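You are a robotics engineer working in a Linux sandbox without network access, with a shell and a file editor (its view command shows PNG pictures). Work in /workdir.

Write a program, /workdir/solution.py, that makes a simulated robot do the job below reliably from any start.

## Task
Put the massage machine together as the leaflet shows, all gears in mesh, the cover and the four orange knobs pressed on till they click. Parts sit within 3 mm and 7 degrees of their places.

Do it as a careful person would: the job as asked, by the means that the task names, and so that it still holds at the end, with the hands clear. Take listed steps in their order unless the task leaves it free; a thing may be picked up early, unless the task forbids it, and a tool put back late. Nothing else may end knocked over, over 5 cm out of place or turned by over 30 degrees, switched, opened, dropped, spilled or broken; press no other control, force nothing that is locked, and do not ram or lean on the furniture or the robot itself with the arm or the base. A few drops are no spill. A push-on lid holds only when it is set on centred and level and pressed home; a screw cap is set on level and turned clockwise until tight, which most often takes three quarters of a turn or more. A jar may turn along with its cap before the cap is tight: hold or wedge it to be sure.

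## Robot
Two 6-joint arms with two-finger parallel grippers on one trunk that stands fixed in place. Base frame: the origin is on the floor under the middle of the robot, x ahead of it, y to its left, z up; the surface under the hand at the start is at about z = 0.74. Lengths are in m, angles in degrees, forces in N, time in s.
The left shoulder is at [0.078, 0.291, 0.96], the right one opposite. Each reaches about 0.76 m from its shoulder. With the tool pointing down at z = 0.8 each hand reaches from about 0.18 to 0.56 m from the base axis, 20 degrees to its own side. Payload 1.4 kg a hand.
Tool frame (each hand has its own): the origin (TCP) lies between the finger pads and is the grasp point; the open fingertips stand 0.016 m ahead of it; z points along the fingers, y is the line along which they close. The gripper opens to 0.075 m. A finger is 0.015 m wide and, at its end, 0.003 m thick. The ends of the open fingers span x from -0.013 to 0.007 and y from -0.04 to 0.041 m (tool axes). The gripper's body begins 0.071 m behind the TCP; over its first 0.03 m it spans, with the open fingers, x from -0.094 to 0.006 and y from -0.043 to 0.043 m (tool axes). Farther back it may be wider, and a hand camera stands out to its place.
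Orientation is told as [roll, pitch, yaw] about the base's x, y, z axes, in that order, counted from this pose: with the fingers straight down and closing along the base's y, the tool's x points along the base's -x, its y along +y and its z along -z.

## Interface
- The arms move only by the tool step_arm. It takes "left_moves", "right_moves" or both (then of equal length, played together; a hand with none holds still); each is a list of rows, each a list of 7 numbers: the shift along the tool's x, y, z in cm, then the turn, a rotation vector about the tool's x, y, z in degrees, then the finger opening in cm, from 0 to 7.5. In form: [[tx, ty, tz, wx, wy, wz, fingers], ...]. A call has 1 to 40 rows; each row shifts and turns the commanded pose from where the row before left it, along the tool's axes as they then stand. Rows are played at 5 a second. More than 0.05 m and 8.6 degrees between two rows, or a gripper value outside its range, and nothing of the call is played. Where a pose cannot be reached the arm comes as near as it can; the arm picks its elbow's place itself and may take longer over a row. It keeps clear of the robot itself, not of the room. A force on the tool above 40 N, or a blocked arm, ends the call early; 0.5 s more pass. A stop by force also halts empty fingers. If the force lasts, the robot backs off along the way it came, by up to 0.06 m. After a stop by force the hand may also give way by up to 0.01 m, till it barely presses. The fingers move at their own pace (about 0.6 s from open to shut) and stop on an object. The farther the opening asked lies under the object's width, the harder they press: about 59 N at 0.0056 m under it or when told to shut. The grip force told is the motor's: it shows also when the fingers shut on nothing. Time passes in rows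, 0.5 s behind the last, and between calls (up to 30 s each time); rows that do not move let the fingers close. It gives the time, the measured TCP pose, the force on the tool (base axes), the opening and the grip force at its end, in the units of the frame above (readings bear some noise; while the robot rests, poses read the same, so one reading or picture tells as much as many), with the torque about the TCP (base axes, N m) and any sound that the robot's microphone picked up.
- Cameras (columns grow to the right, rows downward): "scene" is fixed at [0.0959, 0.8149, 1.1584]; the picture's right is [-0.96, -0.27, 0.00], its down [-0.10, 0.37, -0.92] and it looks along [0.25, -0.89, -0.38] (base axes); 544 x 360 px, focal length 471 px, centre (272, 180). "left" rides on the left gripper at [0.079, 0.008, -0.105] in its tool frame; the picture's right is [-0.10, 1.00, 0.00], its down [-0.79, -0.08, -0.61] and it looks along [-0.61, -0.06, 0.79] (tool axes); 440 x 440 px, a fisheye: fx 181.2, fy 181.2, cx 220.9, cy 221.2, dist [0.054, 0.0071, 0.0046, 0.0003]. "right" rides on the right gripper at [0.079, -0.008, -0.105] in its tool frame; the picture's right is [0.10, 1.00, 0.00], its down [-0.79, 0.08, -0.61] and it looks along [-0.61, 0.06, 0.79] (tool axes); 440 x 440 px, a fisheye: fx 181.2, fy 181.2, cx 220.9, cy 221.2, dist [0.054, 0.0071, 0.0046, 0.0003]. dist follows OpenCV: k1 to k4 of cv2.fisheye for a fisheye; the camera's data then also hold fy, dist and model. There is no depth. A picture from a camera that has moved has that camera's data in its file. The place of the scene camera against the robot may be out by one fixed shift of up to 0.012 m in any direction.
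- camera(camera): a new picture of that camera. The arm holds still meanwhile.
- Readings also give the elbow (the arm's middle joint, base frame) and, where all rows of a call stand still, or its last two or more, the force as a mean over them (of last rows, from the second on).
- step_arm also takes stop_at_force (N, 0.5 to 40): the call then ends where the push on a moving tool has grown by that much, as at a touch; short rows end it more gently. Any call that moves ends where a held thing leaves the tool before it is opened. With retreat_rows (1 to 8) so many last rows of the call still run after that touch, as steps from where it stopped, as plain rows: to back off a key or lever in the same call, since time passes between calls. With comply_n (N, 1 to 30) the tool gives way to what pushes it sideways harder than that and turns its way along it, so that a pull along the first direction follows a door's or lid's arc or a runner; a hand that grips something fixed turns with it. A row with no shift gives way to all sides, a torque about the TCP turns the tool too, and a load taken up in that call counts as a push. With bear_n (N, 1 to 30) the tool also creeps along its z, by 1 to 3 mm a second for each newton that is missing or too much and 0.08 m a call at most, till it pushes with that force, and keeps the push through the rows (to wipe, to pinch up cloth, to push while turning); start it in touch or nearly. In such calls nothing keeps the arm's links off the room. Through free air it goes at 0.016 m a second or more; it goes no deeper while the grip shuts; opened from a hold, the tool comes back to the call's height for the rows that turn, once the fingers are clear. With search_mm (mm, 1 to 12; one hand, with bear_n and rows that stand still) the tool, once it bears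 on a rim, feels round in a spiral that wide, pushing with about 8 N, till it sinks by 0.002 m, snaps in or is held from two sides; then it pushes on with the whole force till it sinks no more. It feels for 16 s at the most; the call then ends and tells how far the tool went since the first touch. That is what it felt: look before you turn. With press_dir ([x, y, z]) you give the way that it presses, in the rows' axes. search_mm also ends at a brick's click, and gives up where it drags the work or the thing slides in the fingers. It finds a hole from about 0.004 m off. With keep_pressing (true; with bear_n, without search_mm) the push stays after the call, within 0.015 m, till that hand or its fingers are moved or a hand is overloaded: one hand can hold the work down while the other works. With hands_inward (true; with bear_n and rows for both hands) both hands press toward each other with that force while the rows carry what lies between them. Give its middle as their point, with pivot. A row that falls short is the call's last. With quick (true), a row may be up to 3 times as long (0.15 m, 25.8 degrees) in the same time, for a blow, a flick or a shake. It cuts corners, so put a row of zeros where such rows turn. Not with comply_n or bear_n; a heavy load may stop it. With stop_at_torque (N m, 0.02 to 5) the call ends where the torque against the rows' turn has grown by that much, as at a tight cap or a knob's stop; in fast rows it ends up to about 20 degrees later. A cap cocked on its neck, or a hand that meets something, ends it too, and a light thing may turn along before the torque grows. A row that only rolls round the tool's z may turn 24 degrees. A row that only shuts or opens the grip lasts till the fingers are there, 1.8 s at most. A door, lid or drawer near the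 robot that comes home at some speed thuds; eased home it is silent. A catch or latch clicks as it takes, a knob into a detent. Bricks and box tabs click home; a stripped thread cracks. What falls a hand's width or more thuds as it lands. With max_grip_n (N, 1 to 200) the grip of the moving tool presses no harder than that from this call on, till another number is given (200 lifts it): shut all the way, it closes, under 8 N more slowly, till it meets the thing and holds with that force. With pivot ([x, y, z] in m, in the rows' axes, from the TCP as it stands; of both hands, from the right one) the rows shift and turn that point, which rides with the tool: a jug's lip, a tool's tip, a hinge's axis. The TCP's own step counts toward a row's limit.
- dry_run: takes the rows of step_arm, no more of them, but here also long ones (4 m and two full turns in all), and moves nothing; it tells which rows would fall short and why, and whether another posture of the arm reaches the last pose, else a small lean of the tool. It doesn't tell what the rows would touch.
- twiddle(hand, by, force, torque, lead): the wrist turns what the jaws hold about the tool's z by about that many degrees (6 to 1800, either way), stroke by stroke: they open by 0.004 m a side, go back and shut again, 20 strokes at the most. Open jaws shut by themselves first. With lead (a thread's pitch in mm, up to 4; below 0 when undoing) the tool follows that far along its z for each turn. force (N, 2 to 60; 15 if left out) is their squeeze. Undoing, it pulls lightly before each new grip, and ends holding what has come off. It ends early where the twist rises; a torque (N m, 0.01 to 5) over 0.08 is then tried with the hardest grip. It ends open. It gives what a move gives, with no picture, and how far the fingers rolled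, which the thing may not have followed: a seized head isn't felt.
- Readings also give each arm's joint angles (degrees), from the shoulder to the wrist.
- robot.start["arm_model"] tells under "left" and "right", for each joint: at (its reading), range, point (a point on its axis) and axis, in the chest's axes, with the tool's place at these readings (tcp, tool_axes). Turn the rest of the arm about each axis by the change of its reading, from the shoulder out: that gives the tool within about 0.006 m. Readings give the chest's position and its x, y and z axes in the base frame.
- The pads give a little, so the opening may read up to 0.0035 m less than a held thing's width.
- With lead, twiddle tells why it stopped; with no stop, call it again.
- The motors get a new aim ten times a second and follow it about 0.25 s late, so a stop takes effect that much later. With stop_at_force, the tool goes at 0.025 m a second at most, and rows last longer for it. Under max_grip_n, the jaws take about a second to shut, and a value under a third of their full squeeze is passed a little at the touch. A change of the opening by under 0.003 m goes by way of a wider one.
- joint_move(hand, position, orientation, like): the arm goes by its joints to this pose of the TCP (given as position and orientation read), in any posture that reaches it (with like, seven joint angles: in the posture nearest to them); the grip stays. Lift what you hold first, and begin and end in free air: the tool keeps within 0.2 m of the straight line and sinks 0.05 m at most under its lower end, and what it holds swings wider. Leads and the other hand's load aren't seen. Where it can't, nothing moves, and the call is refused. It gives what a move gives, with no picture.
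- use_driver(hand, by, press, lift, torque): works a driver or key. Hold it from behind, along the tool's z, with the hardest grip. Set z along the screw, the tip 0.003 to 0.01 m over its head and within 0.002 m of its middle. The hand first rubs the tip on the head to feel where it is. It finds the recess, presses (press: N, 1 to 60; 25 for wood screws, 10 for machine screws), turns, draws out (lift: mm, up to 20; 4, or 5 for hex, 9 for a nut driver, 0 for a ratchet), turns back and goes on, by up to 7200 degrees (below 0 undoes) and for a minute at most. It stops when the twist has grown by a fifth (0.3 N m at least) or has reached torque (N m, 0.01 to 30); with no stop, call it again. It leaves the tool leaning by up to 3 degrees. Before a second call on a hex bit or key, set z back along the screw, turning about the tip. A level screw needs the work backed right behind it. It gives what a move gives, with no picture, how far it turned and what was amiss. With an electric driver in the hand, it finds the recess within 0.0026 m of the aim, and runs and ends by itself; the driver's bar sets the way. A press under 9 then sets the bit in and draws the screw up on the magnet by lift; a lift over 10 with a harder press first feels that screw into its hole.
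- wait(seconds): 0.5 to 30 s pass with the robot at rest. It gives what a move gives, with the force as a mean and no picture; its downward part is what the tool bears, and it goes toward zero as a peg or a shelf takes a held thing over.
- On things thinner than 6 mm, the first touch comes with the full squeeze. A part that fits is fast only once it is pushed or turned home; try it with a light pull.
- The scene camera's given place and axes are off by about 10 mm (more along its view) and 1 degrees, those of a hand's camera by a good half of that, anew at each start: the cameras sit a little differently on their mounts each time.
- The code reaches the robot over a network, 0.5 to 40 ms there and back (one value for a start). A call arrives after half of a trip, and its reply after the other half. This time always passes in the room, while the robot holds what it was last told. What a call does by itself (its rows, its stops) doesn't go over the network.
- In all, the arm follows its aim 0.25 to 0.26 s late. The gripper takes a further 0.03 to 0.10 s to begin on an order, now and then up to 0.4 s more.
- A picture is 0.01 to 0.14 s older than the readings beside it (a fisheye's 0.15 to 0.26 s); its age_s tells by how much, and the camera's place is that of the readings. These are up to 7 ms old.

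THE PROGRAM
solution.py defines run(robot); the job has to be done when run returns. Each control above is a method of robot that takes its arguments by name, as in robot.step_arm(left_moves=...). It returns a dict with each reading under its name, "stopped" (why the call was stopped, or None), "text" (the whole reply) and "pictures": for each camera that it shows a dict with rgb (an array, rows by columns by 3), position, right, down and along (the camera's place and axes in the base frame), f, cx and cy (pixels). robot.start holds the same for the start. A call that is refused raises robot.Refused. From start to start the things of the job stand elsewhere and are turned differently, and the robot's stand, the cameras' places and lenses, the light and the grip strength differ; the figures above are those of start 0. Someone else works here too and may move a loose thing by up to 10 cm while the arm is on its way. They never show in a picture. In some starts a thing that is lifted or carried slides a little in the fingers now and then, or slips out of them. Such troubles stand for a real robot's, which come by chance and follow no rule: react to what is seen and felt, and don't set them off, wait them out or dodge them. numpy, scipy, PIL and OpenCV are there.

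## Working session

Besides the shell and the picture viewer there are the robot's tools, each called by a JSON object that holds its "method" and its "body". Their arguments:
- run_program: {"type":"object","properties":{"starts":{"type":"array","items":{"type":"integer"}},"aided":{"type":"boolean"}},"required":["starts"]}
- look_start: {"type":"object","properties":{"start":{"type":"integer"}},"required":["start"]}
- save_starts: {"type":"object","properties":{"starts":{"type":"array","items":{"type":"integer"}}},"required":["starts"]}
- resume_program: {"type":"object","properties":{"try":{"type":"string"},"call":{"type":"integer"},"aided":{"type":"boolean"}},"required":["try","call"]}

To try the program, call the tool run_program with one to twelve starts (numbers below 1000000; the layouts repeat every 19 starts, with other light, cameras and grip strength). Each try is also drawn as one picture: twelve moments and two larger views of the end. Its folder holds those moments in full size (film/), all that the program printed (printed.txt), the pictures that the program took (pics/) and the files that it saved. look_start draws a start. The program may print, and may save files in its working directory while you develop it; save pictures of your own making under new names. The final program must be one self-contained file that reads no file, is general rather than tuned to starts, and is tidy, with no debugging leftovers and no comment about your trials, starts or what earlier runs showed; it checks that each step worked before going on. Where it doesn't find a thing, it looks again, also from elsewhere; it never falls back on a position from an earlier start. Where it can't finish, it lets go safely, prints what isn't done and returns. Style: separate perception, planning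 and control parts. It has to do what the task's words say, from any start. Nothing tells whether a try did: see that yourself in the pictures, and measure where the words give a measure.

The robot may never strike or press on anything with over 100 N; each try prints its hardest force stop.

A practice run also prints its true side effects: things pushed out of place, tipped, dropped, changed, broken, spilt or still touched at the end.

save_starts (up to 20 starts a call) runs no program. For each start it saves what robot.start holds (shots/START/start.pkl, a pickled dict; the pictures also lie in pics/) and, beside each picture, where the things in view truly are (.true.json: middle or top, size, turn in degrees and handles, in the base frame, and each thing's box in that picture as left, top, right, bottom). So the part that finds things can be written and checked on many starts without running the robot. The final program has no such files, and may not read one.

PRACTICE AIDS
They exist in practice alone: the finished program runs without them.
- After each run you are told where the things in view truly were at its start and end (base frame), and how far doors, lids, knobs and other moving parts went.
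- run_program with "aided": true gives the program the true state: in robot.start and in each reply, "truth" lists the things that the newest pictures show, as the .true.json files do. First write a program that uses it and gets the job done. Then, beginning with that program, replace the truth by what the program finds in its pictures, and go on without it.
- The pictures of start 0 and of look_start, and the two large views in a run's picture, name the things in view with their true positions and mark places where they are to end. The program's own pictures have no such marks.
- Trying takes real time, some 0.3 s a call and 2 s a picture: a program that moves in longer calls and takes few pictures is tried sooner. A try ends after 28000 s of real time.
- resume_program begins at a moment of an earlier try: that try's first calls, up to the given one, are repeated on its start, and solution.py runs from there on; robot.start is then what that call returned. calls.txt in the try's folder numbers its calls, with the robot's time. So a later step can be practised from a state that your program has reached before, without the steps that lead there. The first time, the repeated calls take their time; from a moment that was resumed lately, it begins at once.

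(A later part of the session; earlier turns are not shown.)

```bash
cd /workdir; ls; wc -l src/*.py; cat build.sh
```

```text
build.sh
dev
pics
runs
shots
solution.py
solution_v7_clean.py
src
src_v1
src_v2
src_v3
src_v4
src_v5
src_v6
src_v7
start0
tmp
    10 src/00_head.py
   153 src/10_geometry.py
   216 src/20_edges.py
   130 src/25_solids.py
   119 src/30_shapes.py
   283 src/35_finding.py
   111 src/40_calibration.py
   280 src/45_scene.py
   324 src/50_planning.py
   214 src/60_control.py
   152 src/64_hands.py
   165 src/67_insertion.py
   126 src/70_job.py
  2283 total
#!/bin/bash
# ./build.sh [experiment.py]: concatenates src/*.py (plus dev harness and experiment) into solution.py
cd /workdir
python - "$@" <<'P'
import glob,sys
parts=[open(f).read().rstrip('\n') for f in sorted(glob.glob('src/*.py'))]
lib='\n\n\n'.join(parts)+'\n'
open('dev/lib.py','w').write(lib)
extra=[open(f).read() for f in (['dev/harness.py']+sys.argv[1:] if sys.argv[1:] else [])]
open('solution.py','w').write('\n\n'.join([lib]+extra))
P
```

```bash
cd /workdir; cat src/35_finding.py
```

```text
# ----------------------------------------------------------------------------
# Perception: finding the loose parts and the leaflet
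# ----------------------------------------------------------------------------
MAP_CELL = 2.0
ON_TABLE = (8, 8, 1.5, 0.008, 0.008, 0.3)  # doubt about the place of a part that stands on the table
TILTS = [nudge((0, 0, 0, *axis, 0)) for axis in ((0, 0), *circle(0.28, count=6))]


class TopView:
    """A picture redrawn on a level grid of points, in logarithms of colour."""

    def __init__(self, picture, points):
        pixels, steepness = picture.pixels(points), picture.steepness(points)
        self.shown = (picture.shows(pixels) & (steepness > 0.4)).astype(np.float32)
        self.weight = cv2.blur(self.shown, (11, 11)) ** 2 * steepness ** 4
        self.colour = np.log(np.maximum(picture.sample(pixels), 0) + 8)
        self.grey = self.colour.mean(-1)

    def ring_mean(self, values, inner, outer, waves=0):
        """Mean of the values on a ring round each cell, or the size of a wave that runs round the ring."""
        steps = np.arange(-np.ceil(outer / MAP_CELL), np.ceil(outer / MAP_CELL) + 1) * MAP_CELL
        offsets = steps + 1j * steps[:, None]
        ring = ((np.abs(offsets) >= inner) & (np.abs(offsets) <= outer)) * np.exp(1j * waves * np.angle(offsets))

        def total(image, kernel):
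            return cv2.filter2D(image.astype(np.float32), -1, kernel, borderType=cv2.BORDER_CONSTANT)

        covered = np.maximum(total(self.shown, np.abs(ring)), 0.6 * np.abs(ring).sum())
        mean = total(values * self.shown, ring.real) / covered
        return np.hypot(mean, total(values * self.shown, ring.imag) / covered) if waves else mean


def by_colour(red, blue, width, inner, outer, gain=1):
    def spot(view):
        tint = view.colour[..., ::2] - view.colour[..., 1:2]
        alike = np.exp(-0.5 * ((tint - (red, blue)) ** 2).sum(-1) / width ** 2)
        return gain * (view.ring_mean(alike, 0, inner) - view.ring_mean(alike, outer, outer + 6))
    return spot


def by_darkness(view):
    blurred = cv2.GaussianBlur(view.grey, (0, 0), 1)
    darker = np.clip((cv2.dilate(blurred * view.shown, np.ones((41, 41))) - view.grey - 0.35) / 0.4, 0, 1)
    tint = np.abs(view.colour[..., 0] - view.colour[..., 2])
    return view.ring_mean(darker * (tint < 0.35), 12, 40) - view.ring_mean(darker, 48, 54)


def by_teeth(view):
    fine = np.clip(view.grey - cv2.GaussianBlur(view.grey, (0, 0), 2), -0.12, 0.12)
    return 65 * view.ring_mean(fine, 27, 32, 24)


@dataclasses.dataclass(eq=False)
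class Kind:
    """A sort of part, and how it is found. A part that has fallen over is another kind of the same name."""

    name: str
    count: int
    solid: Solid
    period: float  # it looks the same after a turn by this much
    spot: object  # marks it in a top view ...
    level: float  # ... that is drawn at this height over its foot
    shrink: float  # by this share it looks smaller than its solid
    usual: float  # this share of its edges shows in a fair picture
    turns: tuple = (0,)  # its turn is sought from these degrees first ...
    fine_turns: tuple = (0,)  # ... and from these once its place is known

    def match(self, fit):
        return fit.share(least=40) / self.usual

    def fit(self, picture, place, spread, size_doubt=0.04, passes=NARROW):
        """Fits the shape near a place in the base frame; `size_doubt` tells how well its size gives its distance."""
        ray = np.r_[apply(inv(place), picture.pose[:3, 3]) - (0, 0, self.level), 0, 0, 0]
        prior, doubt = inv(picture.pose) @ place @ nudge(-self.shrink * ray), covariance(spread)
        loose = doubt + np.outer(ray, ray) * size_doubt ** 2
        fit = fit_edges(picture, prior, self.solid, loose, passes)
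        fit.place = place @ nudge(doubt @ np.linalg.solve(loose, change(prior, fit.seen)))
        return fit

    def agreement(self, pictures, place):
        """How well the shape at this place matches all the pictures together."""
        fits = [self.fit(picture, place, (3, 3, 1, 0.006, 0.006, 0.08)) for picture in pictures]
        return sum(fit.found.sum() for fit in fits) / max(sum(fit.count for fit in fits), 40) / self.usual

    def seek(self, picture, place):
        """Fits the shape in any turn, near a place on the table."""
        rough = WIDE if len(self.turns) > 6 else NARROW
        for moves, passes in (([pose(rot_z(a * DEG)) for a in self.turns], rough),
                              ([shift(*at) for at in ((0, 0), *circle(9, count=6))], rough),
                              ([pose(rot_z(a * DEG)) for a in self.fine_turns], NARROW)):
            fits = [self.fit(picture, upright(place) @ move, ON_TABLE, passes=passes) for move in moves]
            fit = max(fits, key=lambda f: f.score)
            place = fit.place
        return fit

    def fit_all(self, pictures, place, spread, passes):
        """The place near this one that suits several pictures best; their own places are a little in doubt."""
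        doubt, slop = doubt_at(shift(z=self.level), spread), covariance((1, 1, 1, 0.01, 0.01, 0.01))
        info, pull = 0.1 * np.linalg.inv(doubt), np.zeros(6)
        for fit in (self.fit(picture, place, doubt, 0.01, passes) for picture in pictures):
            weight = np.linalg.solve(np.eye(6) + fit.info @ slop, fit.info) * fit.score ** 2
            info, pull = info + weight, pull + weight @ change(place, fit.place)
        return place @ nudge(np.linalg.solve(info, pull))

    def seek_askew(self, pictures, place):
        """Fits the shape in any turn and tilt, near a place at any height."""
        turns, fine_turns = ([pose(rot_z(a * DEG)) for a in angles] for angles in (self.turns, self.fine_turns))
        tilts = [shift(z=self.level) @ tilt @ shift(z=-self.level) for tilt in TILTS]
        rough = WIDEST if self is COVER else WIDE
        for moves, passes in ((turns, rough), (tilts, rough), (fine_turns, NARROW), ([np.eye(4)], NARROW)):
            places = [self.fit_all(pictures, place @ move, (8, 8, 8, 0.15, 0.15, 0.2), passes) for move in moves]
            places = [self.fit_all(pictures, place, (3, 3, 3, 0.07, 0.07, 0.1), NARROW) for place in places]
            place = max(places, key=lambda place: self.agreement(pictures, place) - 0.3 * tilt_of(place))
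        return place

    def best_views(self, pictures, place):
        """The pictures, those that show this place best first."""
        def merit(picture):
            shown = picture.shows(picture.pixels(apply(place, self.solid.base))).mean()
            return shown * picture.steepness(place[:3, 3]) ** 2 / np.linalg.norm((picture.pose - place)[:3, 3])

        return sorted(pictures, key=merit, reverse=True)


BATTERY = Kind("battery", 1, Solid(Prism(oblong(25.6, 10.6, 0, (10, 22)), 0.3, 33.6, COOL)),
               period=180 * DEG, spot=by_colour(-0.44, 0.5, 0.2, 28, 44, 2), level=20, shrink=0.016, usual=0.78,
               turns=tuple(range(-90, 90, 15)))
MOTOR = Kind("motor", 1, Solid(Prism(circle(16, count=48), 0, 18.5),
                               Prism(cog(10, 10, 14.4, 2.1, 0.95), 19, 29, WARM, sides=False),
                               Prism(circle(7, count=24), 29, 39.7, WARM)),
             period=36 * DEG, spot=by_colour(0.3, -1.1, 0.33, 8, 24), level=27, shrink=0.032, usual=0.65,
             turns=(-12, 0, 12))
FALLEN = Kind("motor", 1, Lying(Solid(Prism(circle(16), 0, 18.5, GREY), Prism(circle(13.5), 19, 29, WARM, WARM),
                                      Prism(circle(7, count=16), 29, 39.7, WARM, NONE)), 27),
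              period=360 * DEG, spot=by_colour(0.3, -1.1, 0.33, 8, 24, 2), level=16, shrink=0.02, usual=0.58,
              turns=tuple(range(0, 360, 20)))
IDLER = Kind("idler", 2, Solid(Prism(cog(12, 12.6, 17, 2.1, 1.3), 0, 8, RED, sides=False),
                               Prism(circle(8.1, count=24), 8, 20, RED)),
             period=30 * DEG, spot=by_colour(0.95, -0.13, 0.28, 11, 24), level=10, shrink=0.023, usual=0.63,
             turns=(-10, 0, 10))
DRIVE = Kind("drive gear", 2, Solid(Prism(cog(24, 27.7, 32, 2.1, 1.4), 0, 8, LIGHT, LIGHT, sides=False),
                                    Prism(circle(11.1), 8, 32), Prism(oblong(6.1, 6.1, 0, (5, 5)), 32, 42)),
             period=90 * DEG, spot=by_teeth, level=8, shrink=0.025, usual=0.5, turns=(-5, 0, 5))
COVER = Kind("cover", 1, Solid(Prism(oblong(110, 75, 14.3, (24, 36)), 6.3, 9.6),
                               Prism(oblong(10.5, 49.6, 1.6, (24, 6)), 9.6, 24.3),
                               marks=[arc((s * 60.15, 0), 12.3, 9.6, 28, STEP) for s in (1, -1)]),
             period=180 * DEG, spot=None, level=9, shrink=0.006, usual=0.69)
DISC = Kind("disc", 2, Solid(Prism(circle(43.1, count=80), 0, 6, DARK), Prism(circle(11.25), 6, 21.7, DARK),
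                             *[Prism(circle(4, (s * 29, 0), 12), 6, 15, STEP, LIGHT) for s in (1, -1)]),
            period=180 * DEG, spot=by_darkness, level=6, shrink=0.017, usual=0.65, fine_turns=tuple(range(0, 180, 10)))
KNOB = Kind("knob", 4, Ball(14.3, 11.4, RED),
            period=360 * DEG, spot=by_colour(0.5, -0.52, 0.17, 10, 22), level=12, shrink=0.018, usual=0.63)
KINDS = (BATTERY, MOTOR, IDLER, DRIVE, COVER, DISC, KNOB)


def upright(place):
    return flat(place[0, 3], place[1, 3], yaw_of(place))


def marked_places(pictures, kind, low, high, z):
    """Marks of this kind at a height between two corners: how strong each is, its place and its best pictures."""
    axes = [np.arange(a - kind.solid.radius - 15, b + kind.solid.radius + 15, MAP_CELL) for a, b in zip(low, high)]
    points = np.stack(np.meshgrid(*axes, z + kind.level), -1)[:, :, 0]
    views = [TopView(picture, points) for picture in pictures]
    signs = np.array([cv2.GaussianBlur(view.weight * np.maximum(kind.spot(view), 0), (0, 0), 1) for view in views])
    marks = signs.sum(0) / (sum(view.weight for view in views) + 0.1)
    inside = ((points[..., :2] > low) & (points[..., :2] < high)).all(-1)
    peaks = np.argwhere((marks == cv2.dilate(marks, np.ones((13, 13)))) & (marks > 0.2) & inside)
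    return [(marks[r, c], flat(*points[r, c, :2], 0, z), [pictures[i] for i in np.argsort(-signs[:, r, c])[:3]])
            for r, c in sorted(peaks, key=lambda cell: -marks[tuple(cell)])]


def straight_edges(picture, points):
    """How clearly the picture shows, on a grid of points, an end and a side of the housing through each."""
    pixels = picture.pixels(points)
    shown = cv2.erode(picture.shows(pixels).astype(np.uint8), np.ones((3, 3)))
    image = np.log(np.maximum(picture.sample(pixels), 0) + 15)
    dx, dy = (np.linalg.norm(cv2.Sobel(image, cv2.CV_32F, *d), axis=-1) for d in ((1, 0), (0, 1)))
    return (cv2.dilate(cv2.blur(np.clip(dx - 2 * dy, 0, 0.6) * shown, (1, 29)), np.ones((1, 7))),
            cv2.dilate(cv2.blur(np.clip(dy - 2 * dx, 0, 0.6) * shown, (47, 1)), np.ones((7, 1))))


def box_places(pictures, plane, reach):
    """Rectangles of the housing's size on a plane, within reach of its origin: how clear each is, and its place."""
    steps, found = np.arange(-reach, reach + 1, 4.0), []
    grid = np.stack(np.meshgrid(steps, steps, 0), -1)[:, :, 0]
    for turned in [plane @ pose(rot_z(yaw * DEG)) for yaw in range(-90, 90, 6)]:
        ends, sides = np.sqrt(np.abs([straight_edges(picture, apply(turned, grid)) for picture in pictures])).mean(0)
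        score = sum(np.roll(ends, s * 27, 1) + np.roll(sides, s * 18, 0) for s in (1, -1))
        for r, c in np.argwhere((score == cv2.dilate(score, np.ones((15, 15)))) & (score > 0.8)):
            found.append((score[r, c], turned @ pose(at=grid[r, c])))
    return found


def distinct(found, count):
    """The places of the best finds, but none that is much like a better one."""
    places = []
    for _, place, *_ in sorted(found, key=lambda find: -find[0]):
        if len(places) < count and all(np.linalg.norm((place - other)[:2, 3]) > 20
                                       or abs(wrap(yaw_of(place) - yaw_of(other), np.pi)) > 0.15 for other in places):
            places.append(place)
    return places


def boxes_on_table(picture, height, count):
    """Places of things on the table that show a rectangle of the housing's size at this height."""
    found = box_places([picture], flat(420, -60, 0, TABLE + height), 520)
    return [upright(place) for place in distinct(found, count)]


def find_parts(pictures, kind, low, high, count):
    """Places of parts of this kind on the table between two corners, the surest first."""
    if kind is COVER:
        for picture in pictures[::-1]:
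            for guess in boxes_on_table(picture, kind.level, 4):
                fit = fit_edges(picture, inv(picture.pose) @ guess, kind.solid, ON_TABLE, WIDEST)
                if fit.share(least=200) > 0.6:
                    return [upright(picture.pose @ fit.seen)]
        return []
    found, demand = [], min(0.46, 0.89 / len(pictures) ** 0.25)  # a faint mark tells more where many pictures agree
    for mark, place, views in marked_places(pictures, kind, low, high, TABLE)[:count + 3]:
        fits = [kind.seek(picture, place) for picture in views]
        fit = max(fits, key=kind.match)
        if kind.match(fit) > max(0.54, demand / np.sqrt(mark)):
            found.append((sum(map(kind.match, fits + [fit])) * np.sqrt(mark), upright(fit.place)))
    return [place for _, place in sorted(found, key=lambda f: -f[0])[:count]]


def stray_places(pictures, kind, at):
    """Rough places of parts of this kind that may have fallen onto or into other things near a point."""
    if kind is COVER:
        planes = [flat(*at, 0, TABLE + z) @ tilt for z in (30, 62) for tilt in TILTS]
        views = kind.best_views(pictures, planes[0])[:5]
        found = [find for plane in planes for find in box_places(views, plane, 220)]
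        return [place @ shift(z=-kind.level) for place in distinct(found, 8)]
    heights = TABLE + np.arange(0, 76, 15)
    return distinct([find for z in heights for find in marked_places(pictures, kind, at - 130, at + 130, z)], 8)


def leaflet_points(foot, across, up):
    """Points on the leaflet's sloping face."""
    across, up = np.broadcast_arrays(across, up)
    return apply(foot, np.stack([up * np.cos(60 * DEG), across, up * np.sin(60 * DEG)], -1))


def find_leaflet(pictures):
    """Pose of the middle of the leaflet's foot: there its print looks the same from all sides."""
    across = np.arange(-440, 441, 5.0)

    def agreement(x, yaw):
        points = leaflet_points(flat(x, 0, yaw), across, np.arange(15, 240, 5.0)[:, None])
        prints, shown = [], []
        for picture in pictures:
            pixels = picture.pixels(points)
            grey = np.log(np.maximum(picture.sample(pixels), 0).mean(-1) + 15)
            shown.append(picture.shows(pixels))
            detail = cv2.GaussianBlur(grey, (0, 0), 1) - cv2.GaussianBlur(grey, (0, 0), 4)
            prints.append(np.clip(detail, -0.15, 0.15) * shown[-1])
        shared = (np.sum(prints, 0) ** 2 - np.sum(np.square(prints), 0)) / np.maximum(np.sum(shown, 0), 3) ** 2
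        windows = np.convolve(np.sqrt(np.maximum(shared.mean(0), 0)), np.ones(81), "same")
        return windows.max(), x, yaw, across[windows.argmax()]

    best = max(agreement(x, yaw) for x in np.arange(480, 800, 20) for yaw in (-8 * DEG, 0, 8 * DEG))
    for step in (10, 5):
        best = max(agreement(best[1] + i * step, best[2] + j * step * 0.4 * DEG)
                   for i, j in itertools.product((-1, 0, 1), repeat=2))
    return flat(best[1], 0, best[2]) @ shift(y=best[3] + 10)


def find_platform(pictures):
    """Pose of the front of the robot's platform, from its outline against what lies below."""
    def contrast(x, yaw):
        front, total = flat(x, 0, yaw, 0), 0
        for picture in pictures:
            z = PLATFORM[int(picture.pose[0, 3] < x)]
            points = apply(front, [[(side, y, z) for y in range(-400, 401, 10)] for side in (-1.5, 1.5)])
            pixels = picture.pixels(points)
            grey = np.log(np.maximum(picture.sample(pixels), 0).mean(-1) + 15)
            total += (np.clip(grey[1] - grey[0], -0.3, 0.3) * picture.shows(pixels).all(0)).sum()
        return total, x, yaw

    _, x, yaw = max(contrast(x, yaw) for x in np.arange(140, 186, 1.5) for yaw in np.radians(np.arange(-2, 2.1, 0.5)))
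    return flat(x, 0, yaw, 0)
```

```bash
cd /workdir; cat src/45_scene.py
```

```text
# ----------------------------------------------------------------------------
# Perception: what is known of the scene, and what a picture adds to it
# ----------------------------------------------------------------------------
HOUSING_SHAPE = housing_shape()
HOUSING_BOX = Prism(oblong(110, 75, 14.5, (2, 2)), 0, 50)
TABLE_LOW, TABLE_HIGH = np.array([140, -560]), np.array([790, 560])
FIRM = (0.4, 0.3, 0.2, 0.004, 0.02, 0.01)  # how far a held part gives at the fingertips ...
TIPPED = (4, 0.5, 0.2, 0.012, 0.07, 0.015)  # ... and how far once it has tipped


class Part:
    """`place` is in the base frame while the part is loose, the tool's while held, the housing's once mounted."""

    def __init__(self, kind, place):
        self.kind, self.place = kind, place
        self.sure = True  # whether it has been seen where it was expected since it was gripped
        self.votes = np.zeros(6)  # of a drive gear: for the tooth that its square shaft points to
        self.origin = place  # where it last stood on the table

    @property
    def astray(self):
        """Whether a loose part lies on or in some other thing."""
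        return self.place[2, 3] > TABLE + 5 or tilt_of(self.place) > 4 * DEG

    def hulls(self, frame=np.eye(4)):
        return [apply(frame @ self.place, hull) for hull in self.kind.solid.hulls()]

    def weigh_turn(self, picture, fit):
        """Settles how a drive gear's shaft is turned, by all pictures of it so far."""
        if self.kind is DRIVE:
            self.votes = self.votes + square_votes(picture, fit.seen)
            tooth = self.votes.argmax()
            self.place, self.votes = self.place @ pose(rot_z(tooth * 15 * DEG)), np.roll(self.votes, -tooth)


def along_pads(tool, distance):
    """A level shift in the direction that the shut fingers leave free."""
    return pose(at=distance * np.cross(tool[:3, 1], (0, 0, 1)))


def guises(kind):
    """A motor may also lie on its side."""
    return (MOTOR, FALLEN) if kind in (MOTOR, FALLEN) else (kind,)


def parts_in_view(pictures, kind, low, high, count):
    """The parts of this kind between two corners of the table."""
    parts = [Part(guise, place) for guise in guises(kind) for place in find_parts(pictures, guise, low, high, count)]
    if len(parts) > count:
        parts.sort(key=lambda part: 0.15 * (part.kind is FALLEN) - part.kind.agreement(pictures, part.place))
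    return parts[:count]


class Scene:
    def __init__(self):
        self.calibration = Calibration()
        self.machine_found = False
        self.leaflet = self.platform = None
        self.loose, self.mounted = [], []
        self.footing = []  # spots known to be on the table
        self.dropped = self.drop_site = None  # the part that a hand lost last, and the spot over which it did

    @property
    def housing(self):
        return self.calibration.housing

    @property
    def cover(self):
        return next((part for part in self.mounted if part.kind is COVER), None)

    def machine_shape(self):
        drives, discs = ([part.place for part in self.mounted if part.kind is kind] for kind in (DRIVE, DISC))
        return closed_shape(drives, discs) if self.cover else HOUSING_SHAPE

    def machine_height(self):
        return max([HOUSING_BOX.high] + [part.place[2, 3] + part.kind.solid.height for part in self.mounted])

    def mounted_hulls(self, kinds=KINDS):
        return [hull for part in self.mounted if part.kind in kinds for hull in part.hulls(self.housing)]

    def foreseen(self, seats, kept):
        """The scene as it will be when these seats are filled, with loose parts of one kind kept."""
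        future, kinds = copy.copy(self), {seat.kind for seat in seats} - {kept}
        future.mounted = self.mounted + [Part(seat.kind, seat.drawn) for seat in seats]
        future.loose = [part for part in self.loose if part.kind not in kinds]
        return future

    def track_machine(self, picture, arm):
        """Fits the machine near where it is expected, and learns from it where the hand truly is.

        Returns whether enough of it was seen to be sure of its place.
        """
        seen, doubt = self.calibration.expect(arm.hand, arm.q, arm.play)
        if not self.machine_found or picture.steepness(self.housing[:3, 3]) < 0.45:
            return False
        clear = picture.without(self.mounted_hulls([KNOB] if self.cover else KINDS))
        fit = fit_edges(clear, seen, self.machine_shape(), 4 * doubt, WIDEST)
        moved = self.calibration.is_news(arm.hand, arm.q, arm.play, fit)
        sure = fit.both_ways(35 if moved else 18) > 0.37 and fit.share(least=90 if moved else 60) > 0.45
        if sure and moved:
            self.calibration.loosen_housing((5, 5, 0.03))
        if sure or (fit.share(least=50) > 0.55 and not moved):
            self.calibration.learn(arm.hand, arm.q, arm.play, fit)
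        return sure

    def search_machine(self, picture, arm):
        """Seeks the machine all over the picture."""
        guesses = [box @ pose(rot_z(turn)) for box in boxes_on_table(picture, 51, 10) for turn in (0, np.pi)]
        if self.mounted:
            guesses = [g for g in guesses if np.cos(yaw_of(g) - yaw_of(self.housing)) > 0]
        spread = (30, 30, 3, 0.01, 0.01, 0.1) if self.mounted else (30, 30, 30, 0.1, 0.1, 0.1)
        fits = [fit_edges(picture, inv(picture.pose) @ g, self.machine_shape(), spread, WIDEST) for g in guesses]
        fits = [f for f in fits if f.share(least=200) > 0.5 and f.both_ways(45) > 0.37
                and (self.mounted or f.share(RIDGE, VALLEY) > 0.35)]
        if not fits:
            return False
        fit = max(fits, key=lambda f: f.share(least=200) + f.share(RIDGE, VALLEY))
        if not self.machine_found or self.calibration.is_news(arm.hand, arm.q, arm.play, fit):
            self.calibration.set_housing(picture.pose @ fit.seen)
        self.calibration.learn(arm.hand, arm.q, arm.play, fit)
        self.machine_found = True
        return True

    def machine_hulls(self):
        return [apply(self.housing, np.vstack([HOUSING_BOX.at(0), HOUSING_BOX.at(54)]))] + self.mounted_hulls()

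    def table_only(self, picture):
        """The picture without the machine, the leaflet and the platform."""
        face = leaflet_points(self.leaflet, np.linspace(-215, 215, 12), np.linspace(3, 310, 8)[:, None])
        return picture.without([face.reshape(-1, 3)] + self.machine_hulls()).without_platform(self.platform)

    def view_of(self, picture, place):
        """The picture without what may stand in front of a loose part at this place."""
        part, eye = apply(inv(self.housing), [place[:3, 3], picture.pose[:3, 3]])[:, :2]
        size, picture = HOUSING_BOX.outline.max(0), picture.without_platform(self.platform)
        if (np.abs(part) < size).all():
            return self.past_walls(picture, place)
        in_front = (np.minimum(np.abs(part), eye * np.sign(part)) > size).any()
        return picture.without([] if in_front else self.machine_hulls())

    def past_walls(self, picture, place):
        """The picture without those walls of the housing that may hide a part at this place in it."""
        x, y, z = np.abs(apply(inv(self.housing), place[:3, 3]))
        low, high = (apply(self.housing, HOUSING_BOX.at(level)) for level in (0, HOUSING_BOX.high))
        near = facing((low, np.roll(low, -1, 0) - low), picture.pose[:3, 3]) > 0
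        panels = np.stack([low, high, np.roll(high, -1, 0), np.roll(low, -1, 0)], 1)
        return picture.without(panels[near] if x < 105 and y < 70 and z < 42 else [])

    def missing(self, kind):
        return kind.count - sum(part.kind.name == kind.name for part in self.mounted + self.loose)

    def seek_dropped(self, pictures):
        """Finds the parts like the dropped one near where it fell, also on and in other things."""
        finds = []
        for kind in guises(self.dropped.kind):
            for place in stray_places([p.without_platform(self.platform) for p in pictures], kind, self.drop_site):
                views = kind.best_views([self.view_of(picture, place) for picture in pictures], place)
                part = Part(kind, kind.seek_askew(views[:4], place))
                finds.append((kind.agreement(views[:8], part.place), part))
        known = [self.housing @ part.place for part in self.mounted if part.kind is self.dropped.kind]
        for agreement, part in sorted(finds, key=lambda find: -find[0]):
            is_new = all(np.linalg.norm((part.place - place)[:3, 3]) > 12 for place in known)
            if agreement > 0.8 and is_new and self.missing(part.kind):
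                part.place, part.origin = part.place if part.astray else upright(part.place), self.dropped.origin
                known.append(part.place)
                self.loose.append(part)

    def take_stock(self, pictures):
        """Finds all loose parts anew."""
        if self.leaflet is None:
            self.leaflet, self.platform = find_leaflet(pictures), find_platform(pictures)
        self.loose = []
        if self.dropped and self.missing(self.dropped.kind):
            self.seek_dropped(pictures)
        table = [self.table_only(picture) for picture in pictures]
        rest = [picture.without([hull for part in self.loose for hull in part.hulls()]) for picture in table]
        for kind in KINDS:
            if self.missing(kind):
                self.loose += parts_in_view(rest, kind, TABLE_LOW, TABLE_HIGH, self.missing(kind))
        for part, picture in itertools.product([part for part in self.loose if part.kind is DRIVE], table):
            fit = DRIVE.fit(picture, part.place, (3, 3, 1, 0.006, 0.006, 0.03))
            if fit.share(least=100) > 0.5 and np.linalg.norm(fit.seen[:3, 3]) < 300:
                part.weigh_turn(picture, fit)
        for part in self.loose:
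            if not part.astray and part.kind.agreement(table, part.place) > 0.7:
                self.footing += list(np.vstack(part.hulls())[:, :2])

    def see_loose(self, picture, part, turn_known):
        """Fits a loose part where it is expected. Returns whether it is there."""
        picture, kind = self.view_of(picture, part.place), part.kind
        place = part.place if part.astray else upright(part.place)
        if turn_known or part.astray:
            fits = [kind.fit(picture, place @ shift(*at), (4, 4, 1, 0.006, 0.006, 0.05))
                    for at in ((0, 0), *circle(5, count=4))]
            fit = max(fits, key=kind.match)
        else:
            fit = kind.seek(picture, place)
        if kind.match(fit) < 0.67:
            return False
        moved = change(place, fit.place)
        teeth = round(moved[5] / (15 * DEG)) if kind is DRIVE else 0
        place = (fit.place if part.astray else upright(fit.place)) @ pose(rot_z(-teeth * 15 * DEG))
        fit = kind.fit(picture, place, (6, 6, 1.3, 0.004, 0.004, 0.05), 0.012)
        part.place = fit.place if part.astray else upright(fit.place) @ shift(z=fit.place[2, 3] - TABLE)
        part.votes = part.votes * (np.linalg.norm(moved[:2]) < 10)
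        part.weigh_turn(picture, fit)
        return True

    def hides(self, picture, part):
        """Whether the platform or the machine covers much of a loose part."""
        pixels = picture.pixels(np.vstack(part.hulls()))
        return self.view_of(picture, part.place).shows(pixels).sum() < 0.6 * picture.shows(pixels).sum()

    def seek_loose(self, picture, part):
        """Seeks a part that is no longer in its place round about it."""
        at = part.place[:2, 3]
        others = [other.place[:2, 3] for other in self.loose if other is not part]
        for found in parts_in_view([self.table_only(picture)], part.kind, at - 130, at + 130, part.kind.count):
            if all(np.linalg.norm(found.place[:2, 3] - other) > 25 for other in others):
                part.kind, part.place, part.votes = found.kind, found.place, found.votes
                return True
        return False

    def see_gripped(self, picture, arm):
        """Finds how a part that has not been lifted yet lies in the shut fingers."""
        part = arm.load
        part.place[1, 3] -= apply(part.place, (0, 0, part.kind.level))[1]
        places = [along_pads(arm.tool, by) @ arm.tool @ part.place for by in (0, -4, 4)]
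        fits = [part.kind.fit(picture, place, (2, 2, 0.7, 0.01, 0.01, 0.1), 0.02) for place in places]
        fit = max(fits, key=lambda f: f.share(least=25) + 0.1 * (f is fits[0]))
        seen = fit.share(least=25) > 0.35 and not self.hides(picture, Part(part.kind, fit.place))
        part.sure = seen and fit is fits[0]
        if seen:
            part.place = inv(arm.tool) @ fit.place
            part.weigh_turn(picture, fit)
        return seen

    def see_held(self, picture, arm):
        """Follows a part that may have slid down or tipped in the fingers. Returns whether it was seen."""
        part, tips = arm.load, arm.tool @ shift(z=14)
        picture = self.past_walls(picture, arm.tool @ part.place)
        place, sliding = arm.tool @ part.place, (0, 0, 3, 0, 0, 0) if part.sure else (2, 2, 3, 0, 0, 0.1)

        def fit(move, spread, size_doubt, passes):
            doubt = doubt_at(inv(place) @ tips, spread) + covariance(sliding)
            return part.kind.fit(picture, move @ place, doubt, size_doubt, passes)

        fits = [fit(shift(z=-slid), FIRM, 0.04 if part.sure else 0.015, NARROW) for slid in (0, 5, 10)]
        if part.kind is COVER and fits[0].share() < 0.62:
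            fits += [fit(tips @ pose(rot_y(tipped * DEG)) @ inv(tips) @ shift(z=-slid), TIPPED, 0.01, WIDEST)
                     for slid in (0, 7, 13) for tipped in range(-32, 33, 8)]
        elif not part.sure:
            fits += [fit(along_pads(arm.tool, by), FIRM, 0.015, NARROW) for by in (-4, 4)]
        best = max(fits, key=lambda f: f.share(least=25) + (0.05 if part.kind is COVER else 0.2) * (f is fits[0]))
        seen = best.share(least=25) > (0.46 if part.kind is COVER else 0.35)
        if seen:
            part.place, part.sure = inv(arm.tool) @ best.place, part.sure or best is fits[0]
        return seen

    def see_in_seat(self, picture, kind, goal):
        """Place in the housing of a part that stands at or straight over its goal, or None."""
        picture = self.past_walls(picture, self.housing @ goal)
        fits = [kind.fit(picture, self.housing @ shift(z=z) @ goal, (0.6, 0.6, 3, 0.01, 0.01, 0.08))
                for z in (0, 5, 10)]
        fit = max(fits, key=lambda f: f.share(least=25))
        return inv(self.housing) @ fit.place if fit.share(least=25) > 0.3 else None

    def see_disc_turn(self, picture, disc):
        """Finds anew, by its pins and its knobs, how a mounted disc is turned."""
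        knobs = [part for part in self.mounted
                 if part.kind is KNOB and np.linalg.norm((part.place - disc.place)[:2, 3]) < DISC.solid.radius]
        shape = disc_shape(DISC.solid, KNOB.solid, [apply(inv(disc.place), knob.place[:3, 3]) for knob in knobs])
        seen = inv(picture.pose) @ self.housing @ disc.place
        fits = [fit_edges(picture, seen @ pose(rot_z(turn * DEG)), shape, (0.7, 0.7, 0.7, 0.015, 0.015, 0.08), NARROW)
                for turn in (0, -8, 8, -16, 16)]
        fit = max(fits, key=lambda f: f.share(LIGHT, RED, least=100) + 0.02 * (f is fits[0]))
        if fit.share(LIGHT, RED, least=100) > 0.1:
            turn = disc.place @ pose(rot_z(yaw_of(inv(seen) @ fit.seen))) @ inv(disc.place)
            for part in knobs + [disc]:
                part.place = turn @ part.place
```

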